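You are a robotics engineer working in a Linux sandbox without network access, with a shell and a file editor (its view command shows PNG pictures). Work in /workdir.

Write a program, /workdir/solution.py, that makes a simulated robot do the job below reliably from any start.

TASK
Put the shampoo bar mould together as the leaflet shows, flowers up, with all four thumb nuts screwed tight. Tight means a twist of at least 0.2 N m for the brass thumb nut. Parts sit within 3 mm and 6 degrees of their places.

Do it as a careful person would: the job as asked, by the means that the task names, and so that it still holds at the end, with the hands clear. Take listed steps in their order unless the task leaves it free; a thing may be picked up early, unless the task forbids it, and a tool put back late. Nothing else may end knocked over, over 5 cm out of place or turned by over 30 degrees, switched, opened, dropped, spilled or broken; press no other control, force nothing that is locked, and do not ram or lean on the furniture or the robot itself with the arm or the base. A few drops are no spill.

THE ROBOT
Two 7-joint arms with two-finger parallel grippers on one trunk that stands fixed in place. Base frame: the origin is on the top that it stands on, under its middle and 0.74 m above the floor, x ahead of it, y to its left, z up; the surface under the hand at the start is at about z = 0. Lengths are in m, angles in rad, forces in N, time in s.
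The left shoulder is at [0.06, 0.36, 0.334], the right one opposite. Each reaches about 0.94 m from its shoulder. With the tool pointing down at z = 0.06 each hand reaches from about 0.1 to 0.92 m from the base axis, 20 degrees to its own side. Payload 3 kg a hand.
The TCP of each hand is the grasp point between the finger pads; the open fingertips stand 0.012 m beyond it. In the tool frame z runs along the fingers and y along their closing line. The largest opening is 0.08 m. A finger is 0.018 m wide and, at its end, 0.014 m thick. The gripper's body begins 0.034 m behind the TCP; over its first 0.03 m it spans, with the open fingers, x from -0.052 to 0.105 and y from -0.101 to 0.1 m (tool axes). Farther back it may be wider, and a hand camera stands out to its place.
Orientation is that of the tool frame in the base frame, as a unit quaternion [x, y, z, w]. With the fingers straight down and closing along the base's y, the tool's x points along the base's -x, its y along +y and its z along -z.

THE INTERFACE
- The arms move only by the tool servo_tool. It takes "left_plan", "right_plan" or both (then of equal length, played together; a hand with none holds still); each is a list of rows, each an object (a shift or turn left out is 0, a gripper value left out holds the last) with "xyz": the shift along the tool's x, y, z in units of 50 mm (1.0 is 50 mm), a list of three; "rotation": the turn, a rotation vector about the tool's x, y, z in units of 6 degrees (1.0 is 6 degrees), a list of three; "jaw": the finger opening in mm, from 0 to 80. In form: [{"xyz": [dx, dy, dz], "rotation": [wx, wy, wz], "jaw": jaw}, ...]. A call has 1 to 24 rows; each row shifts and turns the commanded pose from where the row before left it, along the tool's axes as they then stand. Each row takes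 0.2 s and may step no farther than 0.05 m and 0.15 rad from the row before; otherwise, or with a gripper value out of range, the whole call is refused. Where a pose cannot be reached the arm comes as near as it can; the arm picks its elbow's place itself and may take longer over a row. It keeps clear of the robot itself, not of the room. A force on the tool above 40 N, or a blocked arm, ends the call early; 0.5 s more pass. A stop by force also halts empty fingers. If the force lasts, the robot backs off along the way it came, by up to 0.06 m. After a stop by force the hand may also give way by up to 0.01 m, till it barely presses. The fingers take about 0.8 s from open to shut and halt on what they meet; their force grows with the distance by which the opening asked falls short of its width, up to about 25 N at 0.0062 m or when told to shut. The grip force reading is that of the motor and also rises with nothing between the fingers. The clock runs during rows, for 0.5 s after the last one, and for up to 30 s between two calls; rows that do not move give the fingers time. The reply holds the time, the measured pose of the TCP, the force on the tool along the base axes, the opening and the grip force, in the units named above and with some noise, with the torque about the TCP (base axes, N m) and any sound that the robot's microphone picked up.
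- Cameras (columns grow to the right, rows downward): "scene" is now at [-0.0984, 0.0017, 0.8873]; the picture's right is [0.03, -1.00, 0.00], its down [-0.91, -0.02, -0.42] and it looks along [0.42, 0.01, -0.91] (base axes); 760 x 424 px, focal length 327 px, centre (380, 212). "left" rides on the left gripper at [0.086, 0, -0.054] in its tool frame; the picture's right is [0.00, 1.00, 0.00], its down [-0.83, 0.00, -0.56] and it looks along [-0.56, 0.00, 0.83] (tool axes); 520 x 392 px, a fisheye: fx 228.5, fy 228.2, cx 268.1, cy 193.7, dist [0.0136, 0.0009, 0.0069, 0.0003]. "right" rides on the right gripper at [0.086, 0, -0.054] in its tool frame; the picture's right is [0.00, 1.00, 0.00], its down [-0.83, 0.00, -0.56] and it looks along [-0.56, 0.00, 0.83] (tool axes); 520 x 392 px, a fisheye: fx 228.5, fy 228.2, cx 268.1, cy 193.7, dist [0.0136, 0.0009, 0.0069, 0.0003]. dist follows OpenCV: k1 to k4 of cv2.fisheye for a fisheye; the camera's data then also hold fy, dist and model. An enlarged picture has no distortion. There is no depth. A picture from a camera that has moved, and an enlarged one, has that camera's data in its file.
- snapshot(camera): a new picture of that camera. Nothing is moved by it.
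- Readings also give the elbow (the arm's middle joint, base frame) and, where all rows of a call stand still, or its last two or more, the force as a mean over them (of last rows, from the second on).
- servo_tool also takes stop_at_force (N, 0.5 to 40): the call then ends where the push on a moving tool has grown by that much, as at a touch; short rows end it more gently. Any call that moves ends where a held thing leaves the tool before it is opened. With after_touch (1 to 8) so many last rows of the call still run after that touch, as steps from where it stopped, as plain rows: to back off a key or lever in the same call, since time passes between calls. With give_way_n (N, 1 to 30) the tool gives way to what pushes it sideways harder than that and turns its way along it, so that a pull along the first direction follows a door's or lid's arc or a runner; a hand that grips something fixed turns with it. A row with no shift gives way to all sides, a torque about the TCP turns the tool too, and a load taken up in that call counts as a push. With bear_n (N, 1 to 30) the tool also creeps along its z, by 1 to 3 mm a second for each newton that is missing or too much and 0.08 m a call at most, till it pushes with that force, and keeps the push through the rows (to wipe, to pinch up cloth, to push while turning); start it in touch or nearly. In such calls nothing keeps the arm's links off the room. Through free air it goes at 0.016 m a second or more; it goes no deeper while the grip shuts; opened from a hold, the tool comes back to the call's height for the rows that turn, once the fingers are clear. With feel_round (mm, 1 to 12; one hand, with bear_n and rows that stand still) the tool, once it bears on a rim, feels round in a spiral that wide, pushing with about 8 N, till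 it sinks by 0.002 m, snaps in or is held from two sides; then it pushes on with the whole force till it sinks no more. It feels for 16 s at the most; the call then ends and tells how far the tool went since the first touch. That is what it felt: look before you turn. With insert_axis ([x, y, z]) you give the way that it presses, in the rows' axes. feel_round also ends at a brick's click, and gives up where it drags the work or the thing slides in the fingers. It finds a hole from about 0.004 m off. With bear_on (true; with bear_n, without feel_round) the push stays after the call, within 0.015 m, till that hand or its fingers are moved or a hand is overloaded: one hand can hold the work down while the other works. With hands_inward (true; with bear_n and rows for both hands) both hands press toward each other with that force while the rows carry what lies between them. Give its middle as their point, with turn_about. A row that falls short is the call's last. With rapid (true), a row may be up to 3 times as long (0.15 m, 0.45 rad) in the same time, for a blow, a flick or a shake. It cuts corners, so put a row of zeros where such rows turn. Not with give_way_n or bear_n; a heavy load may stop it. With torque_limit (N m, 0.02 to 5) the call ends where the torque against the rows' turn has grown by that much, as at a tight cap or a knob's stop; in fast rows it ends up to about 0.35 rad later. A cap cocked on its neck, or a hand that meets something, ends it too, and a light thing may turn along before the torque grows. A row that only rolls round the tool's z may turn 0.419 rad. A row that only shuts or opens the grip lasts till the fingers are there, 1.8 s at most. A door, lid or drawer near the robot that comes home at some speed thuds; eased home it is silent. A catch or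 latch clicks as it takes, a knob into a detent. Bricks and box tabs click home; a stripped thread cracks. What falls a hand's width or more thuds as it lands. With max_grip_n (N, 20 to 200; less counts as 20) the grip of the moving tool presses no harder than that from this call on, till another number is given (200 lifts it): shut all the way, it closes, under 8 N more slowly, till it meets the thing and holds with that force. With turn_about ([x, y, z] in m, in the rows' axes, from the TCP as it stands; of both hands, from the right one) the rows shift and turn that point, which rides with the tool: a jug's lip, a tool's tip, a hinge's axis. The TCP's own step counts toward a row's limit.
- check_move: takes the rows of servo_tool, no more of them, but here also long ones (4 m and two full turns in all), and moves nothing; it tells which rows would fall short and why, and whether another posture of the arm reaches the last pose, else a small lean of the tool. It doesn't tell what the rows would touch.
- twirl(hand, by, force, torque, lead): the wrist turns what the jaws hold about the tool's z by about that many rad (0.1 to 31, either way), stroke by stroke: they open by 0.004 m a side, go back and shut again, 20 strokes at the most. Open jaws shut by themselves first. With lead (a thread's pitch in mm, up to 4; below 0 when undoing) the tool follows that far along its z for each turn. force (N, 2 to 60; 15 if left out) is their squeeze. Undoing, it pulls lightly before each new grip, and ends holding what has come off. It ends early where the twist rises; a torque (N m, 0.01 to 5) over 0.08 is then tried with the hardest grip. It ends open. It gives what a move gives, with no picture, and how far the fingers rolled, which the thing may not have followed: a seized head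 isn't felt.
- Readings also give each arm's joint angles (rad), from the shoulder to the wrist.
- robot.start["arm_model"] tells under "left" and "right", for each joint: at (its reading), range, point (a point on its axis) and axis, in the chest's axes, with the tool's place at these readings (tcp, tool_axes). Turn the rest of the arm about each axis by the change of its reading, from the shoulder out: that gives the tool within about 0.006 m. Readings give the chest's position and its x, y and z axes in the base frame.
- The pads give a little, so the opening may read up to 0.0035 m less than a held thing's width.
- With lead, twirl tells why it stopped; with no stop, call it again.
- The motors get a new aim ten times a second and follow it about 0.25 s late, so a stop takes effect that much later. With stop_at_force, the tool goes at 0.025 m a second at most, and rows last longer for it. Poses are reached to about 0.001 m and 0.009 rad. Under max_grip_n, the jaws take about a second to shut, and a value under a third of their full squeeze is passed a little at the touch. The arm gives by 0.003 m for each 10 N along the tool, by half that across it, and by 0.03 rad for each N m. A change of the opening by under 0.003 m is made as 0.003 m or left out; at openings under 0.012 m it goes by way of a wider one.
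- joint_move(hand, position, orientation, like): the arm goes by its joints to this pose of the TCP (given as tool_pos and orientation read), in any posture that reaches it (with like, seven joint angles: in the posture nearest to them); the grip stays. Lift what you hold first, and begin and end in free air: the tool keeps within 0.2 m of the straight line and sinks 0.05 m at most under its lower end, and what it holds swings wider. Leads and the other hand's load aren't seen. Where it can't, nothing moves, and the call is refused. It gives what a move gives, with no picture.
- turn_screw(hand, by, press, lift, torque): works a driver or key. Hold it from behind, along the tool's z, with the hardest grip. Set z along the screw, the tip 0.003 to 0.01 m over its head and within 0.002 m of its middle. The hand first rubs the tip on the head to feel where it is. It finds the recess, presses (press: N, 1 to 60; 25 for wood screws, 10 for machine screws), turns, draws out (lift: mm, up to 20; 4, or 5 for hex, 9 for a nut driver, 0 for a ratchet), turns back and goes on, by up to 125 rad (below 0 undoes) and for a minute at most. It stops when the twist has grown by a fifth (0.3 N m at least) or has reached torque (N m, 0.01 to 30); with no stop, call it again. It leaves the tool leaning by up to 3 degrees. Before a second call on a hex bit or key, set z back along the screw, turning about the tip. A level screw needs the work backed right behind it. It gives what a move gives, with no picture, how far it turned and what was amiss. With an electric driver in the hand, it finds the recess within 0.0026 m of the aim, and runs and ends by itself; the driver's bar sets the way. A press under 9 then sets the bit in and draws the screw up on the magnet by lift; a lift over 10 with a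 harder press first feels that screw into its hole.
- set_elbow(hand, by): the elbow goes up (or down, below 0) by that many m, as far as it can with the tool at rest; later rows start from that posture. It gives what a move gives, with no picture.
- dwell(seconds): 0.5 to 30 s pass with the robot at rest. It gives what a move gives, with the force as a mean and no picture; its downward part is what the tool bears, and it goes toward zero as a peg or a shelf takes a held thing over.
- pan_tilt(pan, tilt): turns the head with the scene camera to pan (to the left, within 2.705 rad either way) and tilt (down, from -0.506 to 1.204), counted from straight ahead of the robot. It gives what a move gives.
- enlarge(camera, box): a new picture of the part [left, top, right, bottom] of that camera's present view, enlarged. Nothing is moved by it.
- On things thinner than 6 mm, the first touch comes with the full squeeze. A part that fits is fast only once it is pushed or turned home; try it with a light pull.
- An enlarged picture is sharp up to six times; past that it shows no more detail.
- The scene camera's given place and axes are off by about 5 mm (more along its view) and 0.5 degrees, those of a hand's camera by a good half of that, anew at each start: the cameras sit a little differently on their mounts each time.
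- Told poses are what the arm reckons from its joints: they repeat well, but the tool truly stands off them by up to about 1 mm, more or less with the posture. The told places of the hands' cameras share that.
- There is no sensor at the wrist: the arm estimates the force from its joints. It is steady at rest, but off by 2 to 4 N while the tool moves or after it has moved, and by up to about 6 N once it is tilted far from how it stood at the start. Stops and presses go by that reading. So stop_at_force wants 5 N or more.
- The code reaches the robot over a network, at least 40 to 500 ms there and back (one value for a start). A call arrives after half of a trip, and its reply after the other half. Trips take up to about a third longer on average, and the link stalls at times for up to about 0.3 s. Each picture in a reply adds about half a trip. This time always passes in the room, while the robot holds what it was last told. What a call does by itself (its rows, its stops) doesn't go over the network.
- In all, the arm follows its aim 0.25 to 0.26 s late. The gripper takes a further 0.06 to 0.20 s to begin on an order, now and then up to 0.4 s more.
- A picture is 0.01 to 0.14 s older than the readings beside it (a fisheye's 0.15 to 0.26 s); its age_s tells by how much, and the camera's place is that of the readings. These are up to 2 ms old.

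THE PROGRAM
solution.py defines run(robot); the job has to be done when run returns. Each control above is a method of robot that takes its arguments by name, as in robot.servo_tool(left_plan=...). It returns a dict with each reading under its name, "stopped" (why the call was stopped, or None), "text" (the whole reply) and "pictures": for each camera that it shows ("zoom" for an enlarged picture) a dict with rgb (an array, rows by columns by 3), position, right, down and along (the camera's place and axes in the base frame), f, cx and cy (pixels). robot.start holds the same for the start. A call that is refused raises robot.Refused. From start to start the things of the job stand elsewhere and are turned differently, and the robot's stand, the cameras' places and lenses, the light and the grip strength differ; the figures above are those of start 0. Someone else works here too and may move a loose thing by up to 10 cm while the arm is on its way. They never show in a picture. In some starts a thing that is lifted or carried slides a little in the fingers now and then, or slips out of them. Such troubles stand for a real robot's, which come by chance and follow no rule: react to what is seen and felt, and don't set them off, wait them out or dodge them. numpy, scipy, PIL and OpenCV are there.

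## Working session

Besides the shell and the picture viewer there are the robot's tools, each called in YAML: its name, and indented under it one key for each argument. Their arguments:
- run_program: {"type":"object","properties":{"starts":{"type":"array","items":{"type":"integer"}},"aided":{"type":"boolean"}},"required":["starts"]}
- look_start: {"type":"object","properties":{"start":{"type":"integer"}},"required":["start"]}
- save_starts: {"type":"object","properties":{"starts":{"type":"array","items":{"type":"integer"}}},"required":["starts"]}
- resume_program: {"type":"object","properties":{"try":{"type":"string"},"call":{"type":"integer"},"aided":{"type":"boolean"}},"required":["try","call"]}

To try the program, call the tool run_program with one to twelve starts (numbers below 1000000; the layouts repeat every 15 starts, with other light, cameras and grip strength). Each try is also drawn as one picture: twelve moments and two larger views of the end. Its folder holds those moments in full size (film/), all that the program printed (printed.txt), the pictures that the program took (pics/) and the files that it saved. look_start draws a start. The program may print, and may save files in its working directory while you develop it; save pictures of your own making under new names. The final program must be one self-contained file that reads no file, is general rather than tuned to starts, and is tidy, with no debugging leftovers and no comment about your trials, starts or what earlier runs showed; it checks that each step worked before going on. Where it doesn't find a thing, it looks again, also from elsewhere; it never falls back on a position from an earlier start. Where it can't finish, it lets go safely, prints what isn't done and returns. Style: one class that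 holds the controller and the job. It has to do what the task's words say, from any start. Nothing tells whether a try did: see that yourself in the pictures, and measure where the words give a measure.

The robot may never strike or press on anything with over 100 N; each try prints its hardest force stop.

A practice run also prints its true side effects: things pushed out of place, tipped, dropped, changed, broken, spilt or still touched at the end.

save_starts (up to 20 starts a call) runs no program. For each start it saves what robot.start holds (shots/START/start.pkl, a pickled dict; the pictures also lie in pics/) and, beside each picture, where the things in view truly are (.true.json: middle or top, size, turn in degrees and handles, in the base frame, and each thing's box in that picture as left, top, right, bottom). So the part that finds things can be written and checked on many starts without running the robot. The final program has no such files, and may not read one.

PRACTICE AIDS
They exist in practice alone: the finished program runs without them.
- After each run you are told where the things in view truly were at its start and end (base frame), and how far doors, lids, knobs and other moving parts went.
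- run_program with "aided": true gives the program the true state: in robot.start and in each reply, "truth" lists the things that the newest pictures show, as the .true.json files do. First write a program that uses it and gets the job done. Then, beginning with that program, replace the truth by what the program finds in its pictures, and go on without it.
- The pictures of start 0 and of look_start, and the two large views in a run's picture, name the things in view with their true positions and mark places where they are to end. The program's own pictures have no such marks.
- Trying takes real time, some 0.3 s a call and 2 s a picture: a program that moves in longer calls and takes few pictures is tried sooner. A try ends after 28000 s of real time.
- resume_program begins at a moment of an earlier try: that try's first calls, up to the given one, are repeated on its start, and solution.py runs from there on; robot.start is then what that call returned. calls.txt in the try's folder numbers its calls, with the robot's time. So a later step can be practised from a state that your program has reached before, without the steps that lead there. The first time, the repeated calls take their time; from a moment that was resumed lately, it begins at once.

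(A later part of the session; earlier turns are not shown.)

```bash
cd /workdir; grep -v "sightings" runs/033_start182/log.txt | sed -n '/TAKE long divider/,$p' | cut -c1-220 | head -70
```

```text
TAKE long divider [444.3 110.2   8.2  90.   -0.2  -0.6] right grip [ 0.   0.  49.8  0.   0.   0. ] roll 6 cost 7.1 open 18/18 drop 0.0 goal [283.7 110.7  27.6  89.8  -0.    0.1]
  161 275.3s servo r [341.6 109.9 211.6  89.8  -0.2   0. ] w 25.9 F [-0.9  0.6 -2.4] T [0.06, -0.26, -0.02]  
  162 276.7s joint r [437.  110.1 209.9  89.8  -0.   -6.6] w 25.9 F [-1.9  1.4 -0.5] T [-0.13, -0.34, 0.11]  
  163 278.3s servo r [437.4 110.2 118.1  89.8  -0.   -6.6] w 25.9 F [-0.4  1.5 -0.2] T [-0.11, -0.29, -0.08]  
    fit#152 v51 measure_loose long divider [445.1 110.4   8.1  89.9  -0.2  -0.6] d [ 0.2 -0.8 -0.1 -0.  -0.  -0.1] sup 0.91 sure 0.86 n 102 truth-est [-1.8 -0.3 -0. ] yaw 0.1 tilt 0
  165 280.4s servo r [442.  110.5  83.   89.8  -0.   -6.6] w 17.9 F [-0.6  0.8 -0.2] T [-0.05, -0.14, -0.01]  
    fit#153 v52 measure_loose long divider [444.5 110.3   8.1  89.9  -0.1  -0.5] d [-0.   0.5 -0.   0.1  0.1  0.1] sup 0.92 sure 0.84 n 111 truth-est [-1.3 -0.3 -0. ] yaw 0.1 tilt 0
    fit#154 v52 measure_loose long divider [444.5 110.3   8.1  89.9  -0.1  -0.5] d [-0.   0.5 -0.   0.1  0.1  0.1] sup 0.92 sure 0.84 n 111 truth-est [-1.3 -0.3 -0. ] yaw 0.1 tilt 0
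  167 282.9s servo r [444.2 110.6  57.6  89.8  -0.   -6.6] w 17.9 F [ 0.   1.  -0.1] T [-0.02, -0.16, 0.16] {'stop_at_force': 8} 
  168 284.1s servo r [442.  110.8  57.6  90.2   0.1  -6.1] w 3.4 F [-3.8  0.4  0.7] T [-0.04, 0.14, 0.11]  
  169 285.4s servo r [443.  110.6  73.4  89.9  -0.   -6.7] w 3.0 F [ 0.4  0.9 -2.6] T [-0.02, -0.12, 0.04] {'stop_at_force': 15} 
  170 286.6s servo r [436.9 110.4 117.9  89.9  -0.   -6.7] w 3.0 F [ 0.5  0.6 -2.2] T [-0.08, 0.0, -0.08]  
  171 288.0s servo r [437.6 110.1 211.   89.8  -0.1  -6.6] w 0.0 F [-0.1  0.1 -2.7] T [0.01, -0.33, -0.06]  STOP stopped in row 3 (right hand): the held thing left the tool; the commanded pose is now the measured one
      | heard: thud
MISHAP the hand was held up on its way [([0.443, 0.11, 0.031], -90.0, 0)]
  172 289.2s servo r [437.7 110.  210.9  89.9  -0.   -6.7] w 6.1 F [ 0.3 -0.3 -2.1] T [0.08, -0.14, -0.02]  
  173 291.1s joint r [329.7   0.5 300.9  69.4   0.1   0.1] w 6.1 F [ 0.4  0.8 -1.7] T [-0.12, 0.05, -0.13]  
  174 293.5s joint r [ 533.  -387.5  599.7    2.1    4.2    9.3] w 6.1 F [-0.5  0.8 -2. ] T [-0.01, -0.1, -0.15]  
    fit#155 v53,54,55,56 find_base base [284.1 110.4   7.9 -90.2  -0.    0.1] d [ 0.4 -0.4 -0.3 -0.  -0.1 -0. ] sup 0.83 sure 0.79 n 2030 truth-est [-1.1 -0.4  0.2] yaw 0.2 tilt 0
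SURVEY missing []
      thumb nut [117.5 -10.1   0.   -0.   -0.   -0. ] truth-est [-0.5 -0.9 -0. ] yaw -13.0 tilt 0
      thumb nut [ 111.8 -101.     0.    -0.    -0.    -0. ] truth-est [-0.8  0.  -0. ] yaw -30.0 tilt 0
      thumb nut [ 194.6 -314.9    0.     0.    -0.    -0. ] truth-est [ 0.4 -0.1 -0. ] yaw -65.0 tilt 0
      thumb nut [ 248. -319.    0.   -0.   -0.   -0.] truth-est [ 0. -0. -0.] yaw 6.0 tilt 0
      clamp bar [ 231.8 -132.4    8.2   96.9   -0.    -0.2] truth-est [ 0.3 -0.6 -0.2] yaw 0.1 tilt 0
      clamp bar [319.4 468.3   8.1  -0.1  -0.2   0.2] truth-est [-1.3 -0.3 -0.1] yaw 0.1 tilt 0
      long divider [456.1 108.5   8.2  89.8  -0.    0.1] truth-est [-9.2 -0.5 11.9] yaw 0.2 tilt 0
      short divider [ 378.1 -205.2    8.2   -0.1   -0.2   -0.5] truth-est [-0.   0.1  0.3] yaw 0.1 tilt 0
      short divider [ 377.8 -252.2    8.2   -0.2   -0.2   -0.3] truth-est [0.2 0.1 0.3] yaw 0.2 tilt 0
MISHAP no long divider is found that can be taken [([0.447, 0.108, 0.043], -90.0, 0)]
    fit#189 v57,58,59,60 find_base base [284.1 110.4   7.9 -90.2  -0.    0.1] d [-0.  -0.  -0.3 -0.  -0.1  0. ] sup 0.83 sure 0.79 n 2030 truth-est [-1.1 -0.4  0.2] yaw 0.2 tilt 0
SURVEY missing []
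      thumb nut [117.4 -10.1   0.    0.   -0.   -0. ] truth-est [-0.4 -0.9 -0. ] yaw -13.0 tilt 0
      thumb nut [ 111.9 -101.     0.     0.    -0.    -0. ] truth-est [-0.9  0.  -0. ] yaw -30.0 tilt 0
      thumb nut [ 194.5 -315.     0.    -0.    -0.    -0. ] truth-est [ 0.5 -0.  -0. ] yaw -65.0 tilt 0
      thumb nut [ 247.9 -319.     0.    -0.    -0.    -0. ] truth-est [ 0.1 -0.  -0. ] yaw 6.0 tilt 0
      clamp bar [ 231.8 -132.4    8.2   96.9   -0.    -0.2] truth-est [ 0.3 -0.6 -0.2] yaw 0.1 tilt 0
      clamp bar [319.4 468.3   8.1  -0.1  -0.2   0.2] truth-est [-1.3 -0.3 -0.1] yaw 0.1 tilt 0
      long divider [456.1 108.5   8.2  89.8  -0.1   0.1] truth-est [-9.2 -0.5 11.9] yaw 0.2 tilt 0
      short divider [ 378.  -205.2    8.1   -0.2   -0.    -0.4] truth-est [0.1 0.1 0.4] yaw 0.2 tilt 0
      short divider [ 377.9 -252.3    8.2   -0.1   -0.4   -0.4] truth-est [0.2 0.2 0.3] yaw 0.1 tilt 0
MISHAP no long divider is found that can be taken [([0.447, 0.108, 0.043], -90.0, 0)]
    fit#227 v61,62,63,64 find_base base [284.1 110.4   7.8 -90.2  -0.    0.1] d [ 0.   0.  -0.4 -0.  -0.1  0. ] sup 0.83 sure 0.79 n 2030 truth-est [-1.1 -0.4  0.2] yaw 0.2 tilt 0
SURVEY missing []
      thumb nut [117.5 -10.1   0.   -0.   -0.   -0. ] truth-est [-0.5 -0.9 -0. ] yaw -13.0 tilt 0
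      thumb nut [ 111.7 -101.1    0.     0.    -0.    -0. ] truth-est [-0.7  0.1 -0. ] yaw -30.0 tilt 0
      thumb nut [ 194.5 -315.     0.    -0.    -0.    -0. ] truth-est [ 0.5 -0.  -0. ] yaw -65.0 tilt 0
      thumb nut [ 248.  -318.9    0.    -0.    -0.    -0. ] truth-est [ 0.  -0.1 -0. ] yaw 6.0 tilt 0
      clamp bar [ 231.7 -132.4    8.2   96.9   -0.    -0.2] truth-est [ 0.3 -0.6 -0.2] yaw 0.1 tilt 0
      clamp bar [319.4 468.3   8.1  -0.1  -0.2   0.2] truth-est [-1.4 -0.3 -0.1] yaw 0.1 tilt 0
      long divider [456.1 108.5   8.2  89.8  -0.1   0.1] truth-est [-9.2 -0.5 11.9] yaw 0.2 tilt 0
      short divider [ 378.  -205.2    8.2   -0.1   -0.1   -0.4] truth-est [0.1 0.1 0.3] yaw 0.1 tilt 0
      short divider [ 377.8 -252.2    8.2   -0.1   -0.2   -0.3] truth-est [0.2 0.1 0.3] yaw 0.1 tilt 0
MISHAP no long divider is found that can be taken [([0.447, 0.108, 0.043], -90.0, 0)]
    fit#257 v65,66,67,68 find_base base [284.1 110.4   7.9 -90.2  -0.    0.1] d [-0.  -0.  -0.3 -0.  -0.1 -0. ] sup 0.83 sure 0.79 n 2045 truth-est [-1.1 -0.4  0.2] yaw 0.2 tilt 0
SURVEY missing []
      thumb nut [117.5 -10.1   0.    0.   -0.   -0. ] truth-est [-0.5 -0.9 -0. ] yaw -13.0 tilt 0
      thumb nut [ 111.8 -101.     0.     0.    -0.    -0. ] truth-est [-0.8  0.  -0. ] yaw -30.0 tilt 0
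      thumb nut [ 194.6 -315.     0.    -0.    -0.    -0. ] truth-est [ 0.4 -0.  -0. ] yaw -65.0 tilt 0
      thumb nut [ 248. -319.    0.    0.   -0.   -0.] truth-est [ 0. -0. -0.] yaw 6.0 tilt 0
      clamp bar [ 231.8 -132.4    8.2   96.9   -0.    -0.2] truth-est [ 0.3 -0.6 -0.2] yaw 0.1 tilt 0
      clamp bar [319.4 468.3   8.1  -0.1  -0.2   0.2] truth-est [-1.4 -0.3 -0.1] yaw 0.1 tilt 0
      long divider [456.1 108.5   8.2  89.8  -0.1   0.1] truth-est [-9.2 -0.5 11.9] yaw 0.2 tilt 0
      short divider [ 378.  -205.2    8.2   -0.1   -0.1   -0.4] truth-est [-0.   0.1  0.3] yaw 0.1 tilt 0
      short divider [ 377.8 -252.2    8.2   -0.1   -0.2   -0.3] truth-est [0.2 0.1 0.3] yaw 0.1 tilt 0
MISHAP no long divider is found that can be taken [([0.447, 0.108, 0.043], -90.0, 0)]
    fit#287 v69,70,71,72 find_base base [284.1 110.4   7.9 -90.2  -0.    0.1] d [-0.  -0.  -0.3 -0.  -0.1  0. ] sup 0.83 sure 0.79 n 2029 truth-est [-1.1 -0.4  0.2] yaw 0.2 tilt 0
SURVEY missing []
      thumb nut [117.5 -10.1   0.   -0.   -0.   -0. ] truth-est [-0.5 -0.9 -0. ] yaw -13.0 tilt 0
      thumb nut [ 111.7 -101.     0.     0.    -0.    -0. ] truth-est [-0.7  0.  -0. ] yaw -30.0 tilt 0
```

View /workdir/runs/033_start182/film.png

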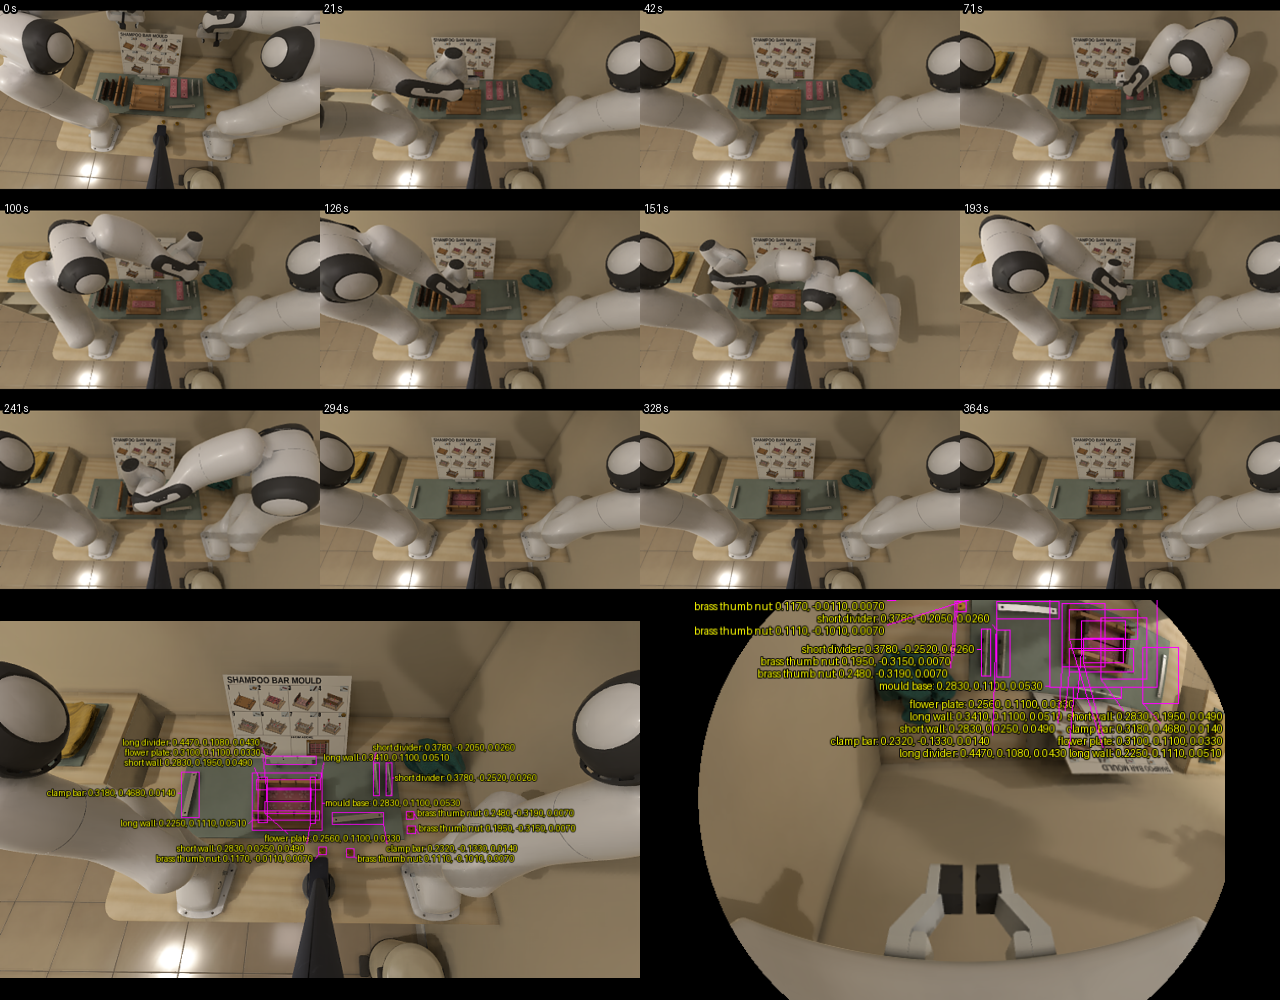

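```bash
cd /workdir; f(){ grep -v "sightings\|^      [a-z].*truth-est" runs/033_start$1/log.txt | awk -v a=$2 -v b=$3 '/^  [0-9]+ [0-9.]+s/{n=$1} n>=a&&n<=b' | cut -c1-${4:-200}; }; declare -f f > tmp/f.sh; grep -h "MISHAP\|^DONE" runs/033_start188/log.txt | cut -c1-120 | head -14;  f 188 290 306
```

```text
DONE set_up  fitted 0 call 27 t 35 real 128 s
DONE fill flower plate fitted 1 call 47 t 73 real 146 s
DONE fill flower plate fitted 2 call 69 t 106 real 131 s
DONE fill short wall fitted 3 call 90 t 134 real 132 s
DONE fill short wall fitted 4 call 111 t 161 real 129 s
DONE fill long wall fitted 5 call 144 t 205 real 237 s
DONE fill long wall fitted 6 call 165 t 232 real 114 s
DONE fill long divider fitted 7 call 186 t 259 real 137 s
DONE fill short divider fitted 8 call 207 t 291 real 168 s
DONE fill short divider fitted 9 call 242 t 341 real 316 s
MISHAP the clamp bar isn't where it was [([0.412, 0.408, 0.014], -167.0, 0), ([0.313, -0.303, 0.014], -92.0, 0)]
DONE fill clamp bar fitted 10 call 273 t 390 real 204 s
DONE fill clamp bar fitted 11 call 298 t 423 real 145 s
DONE fill thumb nut fitted 12 call 319 t 455 real 166 s
  290 414.0s servo l [333.  -90.   90.5  -0.2   0.    0. ] w 19.7 F [ 1.3 -0.7 -0.4] T [0.13, -0.06, 0.09] {'stop_at_force': 8} 
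    fit#302 v92 measure_base base [333.3   9.1   8.3 -90.1  -0.1   0.2] d [ 0.3 -0.7  0.1 -0.1 -0.2  0. ] sup 0.78 sure 0.75 n 780 truth-est [-0.2  0.8 -0.2] yaw 0.1 tilt 0
    fit#303 v92 measure_held clamp bar [332.9 -90.7  74.3 179.8  -0.2  -0. ] d [ 0.1 -0.7 -0.8 -0.   0.2 -0.1] sup 0.85 sure 0.83 n 142 truth-est [0.1 1.7 0.7] yaw 0.2 tilt 0
    fit#304 v92 measure_held clamp bar [332.9 -90.7  74.3 179.8  -0.2  -0. ] d [ 0.1 -0.7 -0.8 -0.   0.2 -0.1] sup 0.85 sure 0.83 n 142 truth-est [0.1 1.7 0.7] yaw 0.2 tilt 0
    fit#305 v92 measure_held clamp bar [332.9 -90.7  74.3 179.8  -0.2  -0. ] d [ 0.1 -0.7 -0.8 -0.   0.2 -0.1] sup 0.85 sure 0.86 n 142 truth-est [0.1 1.7 0.7] yaw 0.2 tilt 0
  292 415.5s servo l [332.9 -90.   90.5  -0.2   0.    0. ] w 33.7 F [ 1.1 -0.7  0.9] T [0.18, -0.04, 0.09]  
  293 416.9s servo l [332.4 -89.4 150.6  -0.2   0.    0. ] w 33.7 F [ 0.8 -0.1  0.2] T [0.08, 0.06, -0.23]  
    fit#306 v93 measure_base base [332.9   9.4   8.3 -90.1  -0.1  -0. ] d [-0.4  0.4  0.1 -0.1  0.  -0. ] sup 0.67 sure 0.60 n 1127 truth-est [ 0.1  0.5 -0.2] yaw 0.1 tilt 0
    fit#307 v93 measure_seated clamp bar [332.8 -90.7  75.8  -0.2  -0.9   0. ] d [ 0.1 -0.1  0.3  0.1 -0.9 -0.1] sup 0.87 sure 0.86 n 178 truth-est [ 0.3  1.7 -0.8] yaw 0.2 tilt 0
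    proud 2.6
  295 418.5s servo l [332.4 -89.5 150.4  -0.2   0.    0. ] w 0.0 F [ 0.4 -0.1  0.1] T [0.06, 0.04, -0.21]  
  296 421.6s servo l [332.6 -90.3  99.2  -0.2   0.    0. ] w 0.0 F [0.5 0.5 0.9] T [0.01, -0.08, -0.04] {'stop_at_force': 10} STOP stopped in row 12 (left hand): the force on the tool changed by as mu
  297 423.0s servo l [333.4 -89.4 149.6  -0.2   0.    0. ] w 34.0 F [ 0.4 -1.3  0. ] T [0.13, -0.12, -0.09]  
    fit#308 v94 measure_base base [333.    9.7   7.7 -90.2   0.    0. ] d [ 0.1  0.3 -0.5  0.  -0.  -0.1] sup 0.67 sure 0.59 n 1124 truth-est [-0.   0.3  0.3] yaw 0.2 tilt 0
    fit#309 v94 measure_seated clamp bar [332.9 -90.8  75.7  -0.2  -1.    0.3] d [ 0.3 -0.4  1.   0.3 -1.   0. ] sup 0.86 sure 0.85 n 178 truth-est [ 0.2  1.9 -0.7] yaw 0.2 tilt 0
    proud 3.3
DONE fill clamp bar fitted 11 call 298 t 423 real 145 s
TAKE thumb nut [ 218.6 -240.4    8.2   -0.    -0.    -0. ] left grip [  0.    0.   14.5 180.    0.    0. ] roll 0 cost 1.6 open 40/40 drop 0.0 goal [257.2 110.   86.2 179.8   0.   -0. ]
  299 426.1s servo l [333.  -89.4 210.3  -0.2   0.    0. ] w 34.0 F [ 0.5 -0.6  0.3] T [0.15, -0.02, -0.11]  
  300 430.7s joint l [ 218.6 -239.9  209.6 -179.9    0.1   -0.1] w 34.0 F [ 1.5  1.1 -0.7] T [0.01, 0.17, -0.2]  
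  301 432.3s servo l [ 218.2 -240.4   82.2 -179.9    0.1   -0.1] w 47.9 F [ 1.  -0.3  1.9] T [0.12, 0.0, -0.06]  
    fit#310 v95 measure_loose thumb nut [ 218.9 -240.2    8.2    0.    -0.    -0. ] d [ 0.3  0.2 -0.   0.  -0.   0. ] sup 0.83 sure 0.79 n 47 truth-est [ 0.1  0.2 -0.2] yaw 87.0 tilt 0
    fit#311 v95 rated fallen thumb nut [ 216.  -239.9    8.3   -0.    -0.    -0. ] d [-2.9  0.3  0.1 -0.   0.  -0. ] sup 0.44 sure 0.41 n 64 truth-est [ 3.  -0.1 -0.3] yaw 87.0 tilt 0
    fit#312 v95 rated upended thumb nut [ 216.6 -240.3    8.1   -1.2   -0.    -0. ] d [-2.3 -0.1 -0.1  0.  -0.  -1.2] sup 0.38 sure 0.33 n 67 truth-est [ 2.4  0.3 -5.1] yaw 88.2 tilt 0
    fit#313 v95 rated upended thumb nut [ 218.8 -242.4    8.2   46.9   -0.1   -0. ] d [-1.6 -1.6  0.  -0.  -0.   1.9] sup 0.38 sure 0.29 n 48 truth-est [ 0.2  2.5 -5.2] yaw 40.1 tilt 0
    fit#314 v95 rated upended thumb nut [ 222.9 -237.4    8.2   90.6    0.    -0. ] d [ 2.8 -4.  -0.   0.   0.   0.6] sup 0.18 sure 0.14 n 62 truth-est [-3.9 -2.6 -5.2] yaw -3.6 tilt 0
    fit#315 v95 rated upended thumb nut [ 222.3 -240.7    8.1  156.8    0.    -0. ] d [-2.8 -2.1 -0.   0.   0.  21.8] sup 0.39 sure 0.33 n 74 truth-est [-3.3  0.7 -5.1] yaw -69.8 tilt 0
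    fit#316 v95 rated upended thumb nut [ 222.9 -239.9    8.1  171.2    0.     0. ] d [-4.  -0.3 -0.1 -0.  -0.  -8.8] sup 0.39 sure 0.30 n 82 truth-est [-3.9 -0.1 -5.1] yaw -84.2 tilt 0
    fit#317 v95 rated upended thumb nut [ 220.  -239.     8.1 -142.7    0.     0. ] d [-1.7 -0.  -0.1  0.  -0.  -7.7] sup 0.35 sure 0.29 n 59 truth-est [-1.  -1.  -5.1] yaw 49.7 tilt 0
    fit#318 v95 rated upended thumb nut [ 220.7 -235.9    8.2  -75.6    0.     0.1] d [-4.3  1.9  0.   0.   0.  14.4] sup 0.50 sure 0.43 n 33 truth-est [-1.7 -4.1 -5.2] yaw -17.4 tilt 0
    fit#319 v95 rated upended thumb nut [ 219.  -237.9    8.2  -38.8   -0.1    0. ] d [-1.5  1.7  0.1  0.  -0.   6.2] sup 0.41 sure 0.32 n 55 truth-est [ 0.  -2.1 -5.2] yaw -54.2 tilt 0
    fit#320 v95 rated upended thumb nut [ 216.1 -237.6    8.2  -64.1   -0.     0.1] d [ 8.5 -4.9  0.   0.  -0.  11.5] sup 0.42 sure 0.41 n 36 truth-est [ 3.  -2.4 -5.2] yaw -28.9 tilt 0
    fit#321 v95 rated upended thumb nut [ 220.  -236.4    8.2  -64.3    0.     0.1] d [ 4.3 -0.8  0.  -0.   0.  11.2] sup 0.45 sure 0.34 n 37 truth-est [-1.  -3.6 -5.2] yaw -28.7 tilt 0
    fit#322 v95 rated upended thumb nut [ 220.3 -236.3    8.2  -70.1   -0.     0.1] d [-3.7 -0.5  0.   0.  -0.   5.5] sup 0.60 sure 0.57 n 34 truth-est [-1.3 -3.7 -5.2] yaw -22.9 tilt 0
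    fit#323 v95 rated upended thumb nut [ 223.9 -244.8    8.2  -81.2   -0.     0.1] d [ 1.4  0.9  0.  -0.  -0.  -5.6] sup 0.35 sure 0.27 n 50 truth-est [-4.9  4.8 -5.2] yaw -11.8 tilt 0
    fit#324 v95 rated thumb nut [ 218.8 -240.2    8.2    0.    -0.1    0. ] d [-0.  0. -0.  0. -0.  0.] sup 0.83 sure 0.78 n 47 truth-est [ 0.2  0.2 -0.2] yaw 87.0 tilt 0
    fit#325 v95 measure_loose thumb nut [ 248.8 -291.4    8.3    0.     0.     0. ] d [-0.  -0.6  0.  -0.   0.  -0. ] sup 0.57 sure 0.45 n 49 truth-est [ 0.2  0.4 -0.3] yaw -83.0 tilt 0
    fit#326 v95 measure_loose thumb nut [ 248.7 -291.3    8.2    0.     0.     0. ] d [ 5.8  0.1 -0.  -0.   0.   0. ] sup 0.58 sure 0.46 n 50 truth-est [ 0.3  0.3 -0.2] yaw -83.0 tilt 0
    fit#327 v95 measure_loose thumb nut [ 248.7 -291.3    8.3   -0.     0.     0. ] d [ 2.9  0.2 -0.  -0.   0.  -0. ] sup 0.59 sure 0.46 n 50 truth-est [ 0.3  0.3 -0.3] yaw -83.0 tilt 0
    fit#328 v95 measure_loose thumb nut [ 248.9 -291.4    8.3    0.     0.     0. ] d [-3.   0.   0.1 -0.   0.  -0. ] sup 0.58 sure 0.46 n 49 truth-est [ 0.1  0.4 -0.3] yaw -83.0 tilt 0
    fit#329 v95 measure_loose thumb nut [ 248.9 -291.4    8.4    0.     0.     0. ] d [-5.9  0.   0.1 -0.  -0.   0. ] sup 0.59 sure 0.46 n 49 truth-est [ 0.1  0.4 -0.4] yaw -83.0 tilt 0
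  303 434.4s servo l [ 219.1 -239.7   47.1 -179.9    0.1   -0.1] w 40.1 F [ 2.2 -0.2  1. ] T [0.01, 0.16, -0.11]  
    fit#330 v96 measure_loose thumb nut [ 219.3 -239.6    8.2    0.    -0.1   -0. ] d [ 0.4  0.6  0.  -0.  -0.  -0. ] sup 0.70 sure 0.58 n 50 truth-est [-0.3 -0.4 -0.2] yaw 87.0 tilt 0
    fit#331 v96 measure_loose thumb nut [ 219.3 -239.6    8.2    0.    -0.1   -0. ] d [ 0.4  0.6  0.  -0.  -0.   0. ] sup 0.72 sure 0.62 n 50 truth-est [-0.3 -0.4 -0.2] yaw 87.0 tilt 0
    fit#332 v96 rated fallen thumb nut [ 215.2 -239.6    8.4   -0.     0.    -0. ] d [-4.  -0.   0.2 -0.   0.1 -0. ] sup 0.37 sure 0.28 n 67 truth-est [ 3.8 -0.4 -0.4] yaw 87.0 tilt 0
    fit#333 v96 rated upended thumb nut [ 220.7 -239.6    8.1    2.3   -0.1   -0. ] d [ 1.4  0.  -0.  -0.  -0.   2.3] sup 0.41 sure 0.32 n 77 truth-est [-1.7 -0.4 -5.1] yaw 84.7 tilt 0
    fit#334 v96 rated upended thumb nut [ 221.7 -240.6    8.2   30.9   -0.1   -0.1] d [  1.   -2.4   0.1   0.   -0.  -14.1] sup 0.34 sure 0.28 n 77 truth-est [-2.7  0.6 -5.2] yaw 56.1 tilt 0
    fit#335 v96 rated upended thumb nut [ 222.4 -243.2    8.1   66.9    0.1   -0.1] d [ -3.6  -3.2  -0.1  -0.    0.  -23.1] sup 0.31 sure 0.23 n 46 truth-est [-3.4  3.2 -5.1] yaw 20.1 tilt 0
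    fit#336 v96 rated upended thumb nut [ 225.4 -241.3    8.1  138.3    0.1   -0.1] d [-5.6 -3.1 -0.  -0.   0.   3.3] sup 0.28 sure 0.22 n 89 truth-est [-6.4  1.3 -5.1] yaw -51.3 tilt 0
    fit#337 v96 rated upended thumb nut [ 217.4 -239.6    8.4  179.3    0.2    0. ] d [ 1.8 -0.   0.2  0.   0.1 -0.7] sup 0.34 sure 0.31 n 99 truth-est [ 1.6 -0.4 -5.4] yaw 87.7 tilt 0
    fit#338 v96 rated upended thumb nut [ 225.4 -237.1    8.  -126.     0.1    0.1] d [-6.1  2.6 -0.2 -0.   0.   9. ] sup 0.28 sure 0.23 n 69 truth-est [-6.4 -2.9 -5. ] yaw 33.0 tilt 0
    fit#339 v96 rated upended thumb nut [ 223.4 -235.7    8.2  -71.8   -0.1    0.2] d [-3.9  4.1 -0.   0.1 -0.1 18.2] sup 0.30 sure 0.18 n 43 truth-est [-4.3 -4.3 -5.2] yaw -21.2 tilt 0
    fit#340 v96 rated upended thumb nut [ 221.  -238.3    8.2  -36.    -0.1    0. ] d [ 0.3  2.2  0.   0.  -0.   9. ] sup 0.30 sure 0.23 n 79 truth-est [-2.  -1.7 -5.2] yaw -57.0 tilt 0
  305 436.7s servo l [ 219.6 -239.8   22.6 -179.9    0.1   -0.1] w 40.1 F [0.4 0.7 0.8] T [0.04, -0.07, -0.1] {'stop_at_force': 8} 
  306 437.9s servo l [ 219.7 -239.7   22.3 -179.9    0.1   -0.1] w 25.2 F [0.3 0.6 0.9] T [0.04, -0.08, -0.12]  
```

```bash
cd /workdir; . tmp/f.sh; grep -n "TAKE\|MISHAP\|LIE\|HAND" runs/033_start194/log.txt | cut -c1-220 | tail -22;  grep -n "TAKE\|MISHAP\|LIE\|HAND" runs/033_start183/log.txt | cut -c1-220 | head -22
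```

```text
406:TAKE short divider [ 428.4 -251.7    8.     0.3   -0.3   -0.2] right grip [-27.   0.  29. 180.   0.   0.] roll 0 cost 2.8 open 18/18 drop 0.0 goal [346.2 140.7  38.4 -72.2  -0.1  -0. ]
441:TAKE clamp bar [ 234.  -110.2    8.1  177.4   -0.     0. ] left grip [ 0.  0. 17.  0.  0.  0.] roll 0 cost 4.1 open 34/34 drop 0.0 goal [225.1 101.8  74.6 107.8   0.2   0. ]
463:MISHAP the clamp bar can't be fitted as it is held [([0.416, 0.516, 0.013], -10.0, 15), ([0.225, 0.102, 0.199], 108.0, 0)]
502:TAKE clamp bar [415.2 515.7   6.  170.3   2.8  14.6] left grip [-14.    0.   14.5 180.    0.    0. ] roll 0 cost 1.5 open 34/34 drop 0.0 goal [ 308.   -70.1    8.2 -179.8    0.     0. ]
526:TAKE clamp bar [ 308.   -70.1    8.2 -179.8    0.     0. ] left grip [  0.   0.  17. 180.   0.   0.] roll 0 cost 2.2 open 34/34 drop 0.0 goal [416.4 162.3  74.6 107.6  -0.   -0.2]
561:TAKE thumb nut [ 295.  -238.4    8.2    0.     0.     0. ] left grip [  0.    0.   14.5 -90.    0.    0. ] roll 0 cost 0.1 open 40/40 drop 0.0 goal [248.3  29.1  85.6  17.6  -0.2   0. ]
651:TAKE thumb nut [124.9  -0.1   0.   -0.   -0.    0. ] right grip [  0.    0.   14.5 165.    0.    0. ] roll 0 cost 2.1 open 40/40 drop 0.0 goal [202.  174.9  86.8 -72.4  -0.1   0.2]
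843:TAKE thumb nut [ 201.8 -153.3    1.7   -0.1  -19.1   -0.1] left grip [ 3.1  0.  18.9  0.  15.   0. ] roll 0 cost 5.7 open 40/40 drop 0.0 goal [367.9 -29.9  10.2 135.2 -19.1  -0.1]
857:TAKE thumb nut [ 202.3 -152.2    0.9   -0.6  -18.8   -0.4] left grip [ 3.   0.8 18.9 15.  15.   0. ] roll 0 cost 4.2 open 40/40 drop 0.0 goal [ 367.9  -29.9   10.2 -179.8  -18.8   -0.4]
870:TAKE thumb nut [ 143.9 -197.8    0.2    0.    -0.1   -0.1] left grip [  0.    0.   14.5 -90.    0.    0. ] roll 0 cost 4.8 open 40/40 drop 0.0 goal [438.5  90.3  86.8  18.1  -0.2  -0.1]
893:TAKE thumb nut [ 205.2 -152.2    5.7   -0.9  -40.1   -0.5] left grip [ 6.9  0.  17.5  0.  35.   0. ] roll 0 cost 6.1 open 40/40 drop 0.0 goal [367.9 -29.9  12.2 135.2 -40.1  -0.5]
902:TAKE thumb nut [ 143.8 -198.     0.4    0.    -0.2   -0.2] left grip [   0.     0.    14.5 -150.     0.     0. ] roll 0 cost 7.3 open 40/40 drop 0.0 goal [438.5  90.3  86.8 108.1   0.1  -0.2]
919:TAKE thumb nut [ 196.  -152.    -0.1   -1.1   -0.    -0. ] left grip [ 0.   0.  14.5  0.   0.   0. ] roll 0 cost 0.1 open 40/40 drop 0.0 goal [438.5  90.3  86.8 -71.9  -0.1   0.2]
926:TAKE thumb nut [ 143.8 -197.8    0.5   -0.    -0.2   -0.2] left grip [  0.    0.   14.5 -90.    0.    0. ] roll 0 cost 4.8 open 40/40 drop 0.0 goal [438.5  90.3  86.8  18.1  -0.2  -0.1]
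965:TAKE thumb nut [ 143.7 -197.8    0.5    0.    -0.2   -0.2] left grip [   0.     0.    14.5 -150.     0.     0. ] roll 0 cost 7.3 open 40/40 drop 0.0 goal [438.5  90.3  86.8 108.1   0.1  -0.2]
983:TAKE thumb nut [ 196.1 -152.2   -0.1   -1.3   -0.    -0. ] left grip [ 0.   0.  14.5  0.   0.   0. ] roll 0 cost 0.1 open 40/40 drop 0.0 goal [438.5  90.3  86.8 -71.9  -0.1   0.2]
990:MISHAP there is no room to grip the thumb nut [([0.203, 0.174, 0.093], 126.0, 0), ([0.198, -0.152, 0.009], 90.0, 15), ([0.144, -0.198, 0.007], 68.0, 0), ([0.249, 0.029, 0.093], -143.0, 0)]
1000:TAKE thumb nut [ 200.7 -153.4    1.4   -0.1  -15.8   -0. ] left grip [   3.     0.8   18.9 -165.   -15.     0. ] roll 0 cost 4.1 open 40/40 drop 0.0 goal [ 367.9  -29.9    9.9 -134.8  -15.8   -0. ]
1026:TAKE thumb nut [ 367.9  -29.9    8.2 -134.8    0.     0. ] left grip [  0.    0.   14.5 -90.    0.    0. ] roll 0 cost 0.1 open 40/40 drop 0.0 goal [438.6  89.6  86.4  17.9   0.1  -0.1]
1121:TAKE thumb nut [ 144.  -197.6    0.     0.    -0.     0. ] left grip [  0.    0.   14.5 -90.    0.    0. ] roll 0 cost 4.8 open 40/40 drop 0.0 goal [391.6 236.5  87.4  17.8   0.2   0.1]
1155:TAKE thumb nut [ 143.5 -197.9    0.1   -0.    -0.    -0. ] left grip [   2.2    2.2   16.4 -135.   -15.     0. ] roll 0 cost 3.5 open 40/40 drop 0.0 goal [367.9 -29.9   8.2 -89.8   0.    0. ]
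1213:TAKE thumb nut [367.9 -29.9   8.2 -89.8   0.    0. ] left grip [   0.     0.    14.5 -105.     0.     0. ] roll 0 cost 0.5 open 40/40 drop 0.0 goal [391.6 236.5  87.4  17.8   0.2   0.1]
78:TAKE flower plate [426.8 -70.4   8.2  -0.2  -0.2   0.1] right grip [ 0.   0.  14.5  0.   0.   0. ] roll 0 cost 2.7 open 62/53 drop 0.0 goal [250.9 125.8  27.7 131.9  -0.    0. ]
119:TAKE flower plate [ 428.  -147.4    8.2   -0.2   -0.2   -0.2] right grip [ 0.  0. 17.  0.  0.  0.] roll 0 cost 11.9 open 53/53 drop 6.0 goal [291.5 161.5  27.6 131.9  -0.1   0. ]
160:TAKE short wall [368.9 373.1   8.1  -0.3  -0.1   0.2] right grip [  0.   0.  45. 180.   0.   0.] roll 0 cost 5.2 open 26/26 drop 0.0 goal [ 214.3  207.4   22.5 -138.1   -0.1   -0.1]
178:MISHAP the short wall isn't where it was [([0.368, 0.372, 0.034], 0.0, 0), ([0.368, 0.418, 0.034], 0.0, 0)]
534:TAKE short wall [369.1 419.1   8.1  -0.2   0.    0.2] left grip [ 16.5  -0.   46.6 180.  -12.    0. ] roll 0 cost 3.6 open 26/26 drop 0.0 goal [308.5 410.6   8.2  -0.2   0.    0. ]
555:TAKE short wall [308.5 410.6   8.2  -0.2   0.    0. ] right grip [-42.   0.  45. 180.   0.   0.] roll 0 cost 10.7 open 26/26 drop 0.0 goal [ 214.   207.2   22.9 -138.1   -0.1   -0.1]
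561:MISHAP the hand was held up on its way [([0.368, 0.372, 0.034], 0.0, 0), ([0.309, 0.41, 0.074], 0.0, 1)]
907:TAKE short wall [310.6 411.5   8.1  -0.4   0.    0.2] left grip [ 2.5  0.  46.6  0.  12.   0. ] roll 0 cost 2.9 open 26/26 drop 0.0 goal [426.5 -89.9   8.2 -45.2   0.    0. ]
932:TAKE short wall [426.5 -89.9   8.2 -45.2   0.    0. ] right grip [  0.   0.  45. 180.   0.   0.] roll 0 cost 5.0 open 26/26 drop 0.0 goal [ 214.   207.2   22.9 -138.1   -0.1   -0.1]
972:MISHAP no short wall is found that can be taken [([0.368, 0.372, 0.034], 0.0, 0), ([0.214, 0.206, 0.049], -138.0, 0)]
1022:TAKE short wall [368.9 373.1   8.1  -0.2   0.    0.3] right grip [  0.   0.  45. 180.   0.   0.] roll 0 cost 1.2 open 26/26 drop 0.0 goal [ 327.7   80.5   22.8 -138.1   -0.    -0. ]
1062:TAKE long wall [368.1 326.9   8.2  -0.3  -0.1   0. ] right grip [ 0.   0.  40.3  0.   0.   0. ] roll 0 cost 0.0 open 26/26 drop 0.0 goal [227.9 105.3  28.2 131.9  -0.1   0. ]
1097:TAKE long wall [457.9  96.1   8.2  95.6  -0.   -0.2] left grip [  0.    0.   46.3 180.    0.    0. ] roll 0 cost 5.0 open 26/26 drop 0.0 goal [314.5 182.6  27.6 -48.1  -0.   -0.1]
1136:TAKE long divider [491.4 110.7   8.3  90.   -0.   -0. ] left grip [-42.    0.   45.8 180.    0.    0. ] roll -9 cost 6.9 open 18/18 drop 0.0 goal [270.4 143.9  27.6 132.1  -0.1   0.2]
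1191:TAKE short divider [ 426.2 -205.6    8.2   -0.2    0.2   -0.3] right grip [-27.   0.  29. 180.   0.   0.] roll 0 cost 5.2 open 18/18 drop 0.0 goal [ 252.   163.7   38.  -137.9   -0.1   -0. ]
1233:TAKE short divider [ 428.5 -251.6    8.1   -0.3   -0.2   -0. ] right grip [-27.   0.  29.   0.   0.   0.] roll 0 cost 3.1 open 18/18 drop 0.0 goal [ 289.1  124.    38.1 -138.2   -0.2   -0.1]
1273:TAKE clamp bar [ 308.7 -149.     7.9   89.8   -0.1   -0.1] right grip [44.5  0.  16.1  0.  12.   0. ] roll 0 cost 11.2 open 34/34 drop 0.0 goal [203.9 218.4  74.6  41.9  -0.1   0. ]
1346:TAKE clamp bar [372.  502.3   8.1 176.4   0.1  -0.2] left grip [  0.   0.  17. 180.   0.   0.] roll 0 cost 4.9 open 34/34 drop 0.0 goal [337.3  69.1  73.9  41.8   0.1  -0. ]
1388:TAKE thumb nut [134.7 -46.4   0.    0.   -0.   -0. ] right grip [ 0.   0.  14.5 15.   0.   0. ] roll 0 cost 4.2 open 40/40 drop 0.0 goal [ 146.   167.3   85.9 -137.9   -0.    -0.1]
1494:TAKE thumb nut [ 249.4 -285.4    8.2   -0.    -0.    -0. ] left grip [  3.1  -0.   16.4 180.  -15.    0. ] roll 0 cost 4.3 open 40/40 drop 0.0 goal [406.9  10.2   8.2 -45.2   0.    0. ]
1532:MISHAP the hand was held up on its way [([0.148, 0.167, 0.094], 81.0, 0), ([0.214, -0.125, 0.015], 72.0, 0), ([0.251, -0.285, 0.015], -4.0, 0), ([0.213, -0.191, 0.015], -146.0, 0)]
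1546:TAKE thumb nut [ 211.7 -191.     8.2    0.    -0.    -0. ] left grip [   0.     0.    14.5 -135.     0.     0. ] roll 0 cost 0.5 open 40/40 drop 0.0 goal [406.9  10.2   8.2 -90.2   0.    0. ]
```

```bash
cd /workdir; . tmp/f.sh; f 188 311 345 230 | grep -v "rated\|measure_base\|measure_loose"; sed -n 160,178p runs/033_start183/log.txt | cut -c1-200
```

```text
  312 447.7s servo l [256.  109.8 117.9  -0.3  -0.8   0. ] w 25.2 F [ 0.5 -0.3  1.2] T [0.05, 0.07, -0.04]  
    fit#346 v98 measure_held thumb nut [256.7 109.1 103.5 179.8   0.7  -0.1] d [-0.5 -0.7 -0.1 -0.1  0.1  0. ] sup 0.88 sure 0.88 n 46 truth-est [-0.6  0.9  0.5] yaw 86.2 tilt 1
    fit#347 v98 measure_held thumb nut [256.5 109.1 103.6 179.8   0.6  -0.1] d [-0.3 -0.7 -0.2 -0.1  0.2  0. ] sup 0.88 sure 0.88 n 46 truth-est [-0.5  0.9  0.4] yaw 86.2 tilt 1
    fit#348 v98 measure_held thumb nut [256.5 109.1 103.6 179.8   0.6  -0.1] d [-0.3 -0.7 -0.2 -0.1  0.2  0. ] sup 0.88 sure 0.88 n 46 truth-est [-0.5  0.9  0.4] yaw 86.2 tilt 1
  314 449.0s servo l [257.3 109.8 115.   -0.2  -0.3   0. ] w 25.2 F [1.9 0.  0. ] T [0.04, 0.12, -0.03]  
  315 450.9s servo l [257.  110.  106.2  -0.2  -0.3   0. ] w 25.2 F [ 0.4 -0.6  1.5] T [0.24, -0.1, -0.02] {'stop_at_force': 8} STOP stopped in row 6 (left hand): the force on the tool changed by as much as was asked; the commande
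    fit#352 v99 measure_held thumb nut [257.7 109.3  91.8 179.8  -0.   -0. ] d [-0.6 -0.7 -0.1 -0.   0.3  0. ] sup 0.89 sure 0.88 n 46 truth-est [-0.7  1.7  0.2] yaw 86.2 tilt 0
    fit#353 v99 measure_held thumb nut [257.3 109.3  91.9 179.8  -0.3  -0. ] d [-0.3 -0.7 -0.2 -0.   0.6  0. ] sup 0.89 sure 0.88 n 46 truth-est [-0.4  1.7  0.1] yaw 86.2 tilt 0
    fit#354 v99 measure_held thumb nut [257.3 109.3  91.9 179.8  -0.3  -0. ] d [-0.2 -0.7 -0.2 -0.   0.6 -0. ] sup 0.89 sure 0.88 n 46 truth-est [-0.4  1.7  0.1] yaw 86.2 tilt 0
  317 453.3s servo l [257.  110.  106.2  -0.2  -0.3   0. ] w 40.5 F [ 0.4 -0.6  1.1] T [0.23, -0.08, -0.02]  
  318 454.7s servo l [256.8 110.2 166.1  -0.2  -0.3   0. ] w 40.5 F [-0.9  0.1 -0.4] T [0.17, -0.22, -0.18]  
    fit#356 v100 measure_seated thumb nut [257.9 109.4  91.7 -90.3  -0.    0.1] d [ 0.   0.1  3.4 -0.   0.   0. ] sup 0.62 sure 0.52 n 47 truth-est [-0.9  1.6  0.3] yaw -3.7 tilt 0
    proud 6.2
DONE fill thumb nut fitted 12 call 319 t 455 real 166 s
  320 456.1s servo l [257.  110.1 210.1  -0.2  -0.3  -0.1] w 40.5 F [ 1.  -1.  -0.2] T [0.2, -0.04, -0.09]  
  321 457.4s joint l [258.  109.  210.2  22.4  -0.    0.1] w 40.5 F [ 1.4 -0.1  0.7] T [0.01, 0.15, 0.03]  
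  322 458.6s servo l [257.4 109.2 135.5  22.3  -0.    0.1] w 34.3 F [ 0.  -0.4  1. ] T [0.03, -0.03, -0.09]  
    fit#358 v101 measure_seated thumb nut [258.4 109.4  91.9 -90.2   0.3   0.2] d [ 0.1 -0.2  3.5  0.4 -0.1 -0. ] sup 0.81 sure 0.76 n 50 truth-est [-1.4  1.6  0.1] yaw -3.8 tilt 0
    proud 6.4
  324 461.3s servo l [258.7 109.7 100.1  22.3  -0.    0.1] w 34.3 F [ 0.7 -1.8  1.8] T [0.16, 0.0, 0.12] {'stop_at_force': 10} 
    fit#362 v102 measure_seated thumb nut [258.9 109.8  91.  -90.3   0.    0.2] d [ 0.1 -0.   3.5  0.1 -0.1  0. ] sup 0.80 sure 0.69 n 49 truth-est [-1.8  1.2  1. ] yaw -3.7 tilt 0
    proud 6.3
  326 463.4s servo l [258.7 109.7  99.4  22.3  -0.    0.1] w 34.3 F [ 1.6 -1.5  1.7] T [0.19, 0.1, 0.11] {'stop_at_force': 10} 
  327 464.4s servo l [258.2 110.2  99.3  22.3  -0.1  -0. ] w 25.5 F [-0.6  1.   0.2] T [0.02, -0.1, 0.1]  STOP stopped in row 1 (left hand): the force on the tool passed its limit at 40 N (the readings are from after the 
  328 465.9s servo l [258.2 110.2  99.2  22.3  -0.1  -0. ] w 33.7 F [-0.6  0.4  0.9] T [0.07, -0.13, 0.1]  
MISHAP the hand was held up at a thumb nut [([0.088, -0.1, 0.007], 100.0, 0), ([0.257, 0.111, 0.099], 86.0, 0), ([0.199, -0.377, 0.009], -9.0, 16), ([0.249, -0.291, 0.015], -83.0, 0)]
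  329 467.1s servo l [258.  110.5 209.8  22.3  -0.1  -0.1] w 33.7 F [ 1.4  0.3 -0.1] T [-0.03, -0.02, -0.14]  
  330 470.3s joint l [533.5 387.4 598.5  -2.4   4.5  -8.8] w 33.7 F [ 1.5 -0.9  0.8] T [0.14, -0.03, -0.24]  
    fit#363 v103,104,105,106 find_base base [332.4  11.    7.6 -90.1  -0.    0.4] d [-2.2  1.8 -0.6 -0.1 -0.4  0.2] sup 0.87 sure 0.83 n 1986 truth-est [ 0.9 -1.1  0.4] yaw 0.1 tilt 0
SURVEY missing []
  336 476.2s joint l [255.3 111.3 209.6  21.9  -0.2  -0.2] w 33.7 F [ 0.1 -0.9 -0.3] T [0.2, -0.09, 0.06]  
  337 477.4s servo l [255.6 111.6 135.6  21.8  -0.1  -0.1] w 33.7 F [-1.3 -1.2  0.8] T [0.21, -0.18, -0.07]  
    fit#369 v107 measure_seated thumb nut [257.9 109.6  91.  -90.2   0.   -0.1] d [ 0.1 -0.3  3.5  0.   0.3 -0. ] sup 0.81 sure 0.75 n 49 truth-est [-1.   1.4  1. ] yaw -3.8 tilt 0
    proud 6.3
  339 480.2s servo l [258.4 109.8  99.4  22.3  -0.1  -0. ] w 33.7 F [ 1.8 -0.1  0.8] T [0.05, 0.1, -0.04] {'stop_at_force': 10} 
    fit#373 v108 measure_seated thumb nut [258.8 109.5  92.  -90.3  -0.2   0.3] d [ 0.1 -0.2  3.4 -0.1 -0.1 -0. ] sup 0.80 sure 0.72 n 49 truth-est [-1.8  1.5  0. ] yaw -3.7 tilt 0
    proud 6.2
  341 482.4s servo l [259.2 110.  100.5  22.3  -0.1  -0. ] w 33.7 F [ 0.2  0.7 -2.1] T [-0.03, -0.06, -0.12] {'stop_at_force': 10} 
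  342 488.2s servo l [259.  109.4 100.3  22.5  -0.2   0.2] w 33.7 F [0.2 1.4 1.3] T [-0.02, -0.11, -0.1]  
  343 494.0s servo l [258.8 109.4 100.9  22.5  -0.2  -0.2] w 33.7 F [ 1.5 -0.2 -0.6] T [0.09, -0.04, -0.09]  
  344 500.5s servo l [259.1 109.9 100.4  22.3  -0.1  -0. ] w 34.3 F [ 1.7 -0.4  0.6] T [0.05, 0.05, -0.06]  
  345 506.5s servo l [258.9 109.6 101.4  22.5  -0.1  -0.2] w 34.0 F [-1.7 -0.2  0.3] T [0.16, -0.27, -0.14]  
    fit#377 v109 measure_seated thumb nut [259.6 109.9  89.7 -90.3  -0.3   0.1] d [-0.1  0.2  0.8 -0.2  0.   0. ] sup 0.85 sure 0.78 n 49 truth-est [-1.6  1.1  0.3] yaw -37.7 tilt 0
    proud 3.7
TAKE short wall [368.9 373.1   8.1  -0.3  -0.1   0.2] right grip [  0.   0.  45. 180.   0.   0.] roll 0 cost 5.2 open 26/26 drop 0.0 goal [ 214.3  207.4   22.5 -138.1   -0.1   -0.1]
  69 112.4s servo r [289.5 161.8 209.5 132.2   0.2   0.1] w 52.5 F [ 0.3 -0.4 -1.5] T [-0.01, 0.07, 0.06]  
  70 115.4s joint r [369.1 371.9 210.  179.9  -0.1  -0.2] w 52.5 F [-0.1 -0.3 -0.7] T [0.02, -0.1, -0.03]  
  71 116.8s servo r [369.2 372.6 113.1 179.8  -0.1  -0.2] w 33.7 F [ 1.   1.3 -0.5] T [-0.2, 0.02, 0.07]  
    fit#95 v27 measure_loose short wall [368.5 373.2   7.9  -0.2  -0.    0.2] d [-0.4  0.2 -0.3  0.   0.   0. ] sup 0.59 sure 0.52 n 186 truth-est [-0.5 -1.1  0.6] yaw 0.2 tilt 0
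    fit#96 v27 measure_loose short wall [368.3 373.3   7.7  -0.2   0.    0.2] d [ 9.8  0.  -0.2  0.   0.1  0. ] sup 0.59 sure 0.52 n 186 truth-est [-0.3 -1.2  0.8] yaw 0.2 tilt 0
    fit#97 v27 measure_loose short wall [368.3 373.3   7.7  -0.2   0.    0.2] d [ 4.9  0.  -0.2  0.   0.1  0. ] sup 0.59 sure 0.52 n 186 truth-est [-0.4 -1.2  0.8] yaw 0.2 tilt 0
    fit#98 v27 measure_loose short wall [368.4 373.3   7.7  -0.2   0.    0.2] d [-5.1  0.  -0.2  0.   0.1 -0. ] sup 0.59 sure 0.52 n 186 truth-est [-0.4 -1.2  0.8] yaw 0.2 tilt 0
    fit#99 v27 measure_loose short wall [368.4 373.3   7.7  -0.2   0.    0.2] d [-10.1   0.   -0.1   0.    0.1  -0. ] sup 0.59 sure 0.52 n 186 truth-est [-0.4 -1.2  0.8] yaw 0.2 tilt 0
    fit#100 v27 measure_loose short wall [368.4 419.3   7.7  -0.3  -0.    0.4] d [-0.7  0.2 -0.4  0.2 -0.  -0. ] sup 0.56 sure 0.55 n 247 truth-est [-0.4 -1.1  0.8] yaw 0.3 tilt 0
    fit#101 v27 measure_loose short wall [368.3 419.5   7.4  -0.3  -0.1   0.5] d [ 5.9  0.2 -0.3  0.1 -0.  -0. ] sup 0.56 sure 0.56 n 248 truth-est [-0.3 -1.3  1.1] yaw 0.3 tilt 0
    fit#102 v27 measure_loose short wall [368.3 419.5   7.4  -0.3  -0.1   0.5] d [ 2.9  0.2 -0.3  0.1 -0.  -0. ] sup 0.56 sure 0.56 n 247 truth-est [-0.3 -1.3  1.1] yaw 0.3 tilt 0
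    fit#103 v27 measure_loose short wall [368.4 419.5   7.4  -0.3  -0.1   0.5] d [-3.   0.2 -0.3  0.1 -0.1 -0. ] sup 0.56 sure 0.56 n 247 truth-est [-0.3 -1.3  1.1] yaw 0.3 tilt 0
    fit#104 v27 measure_loose short wall [368.4 419.5   7.4  -0.3  -0.1   0.5] d [-6.   0.2 -0.2  0.1 -0.1 -0. ] sup 0.57 sure 0.56 n 247 truth-est [-0.3 -1.3  1.1] yaw 0.3 tilt 0
    fit#105 v27 measure_loose long wall [368.1 327.1   7.7  -0.3   0.2  -0.1] d [-0.5  0.  -0.5 -0.3  0.2 -0. ] sup 0.68 sure 0.65 n 273 truth-est [-0.2 -1.1  0.2] yaw 0.3 tilt 0
  73 119.6s servo r [369.1 372.6  77.7 179.8  -0.1  -0.2] w 25.5 F [-0.1  0.9 -1.1] T [-0.09, -0.04, 0.04]  
    fit#106 v28 measure_loose short wall [368.3 373.1   7.9  -0.3   0.1   0.2] d [-0.2 -0.2  0.1  0.   0.2 -0. ] sup 0.51 sure 0.43 n 192 truth-est [-0.3 -0.9  0.6] yaw 0.3 tilt 0
    fit#107 v28 measure_loose short wall [368.3 373.    7.9  -0.3   0.1   0.2] d [-0.2 -0.2  0.1  0.   0.2 -0. ] sup 0.51 sure 0.43 n 192 truth-est [-0.3 -0.9  0.6] yaw 0.3 tilt 0
MISHAP the short wall isn't where it was [([0.368, 0.372, 0.034], 0.0, 0), ([0.368, 0.418, 0.034], 0.0, 0)]
```

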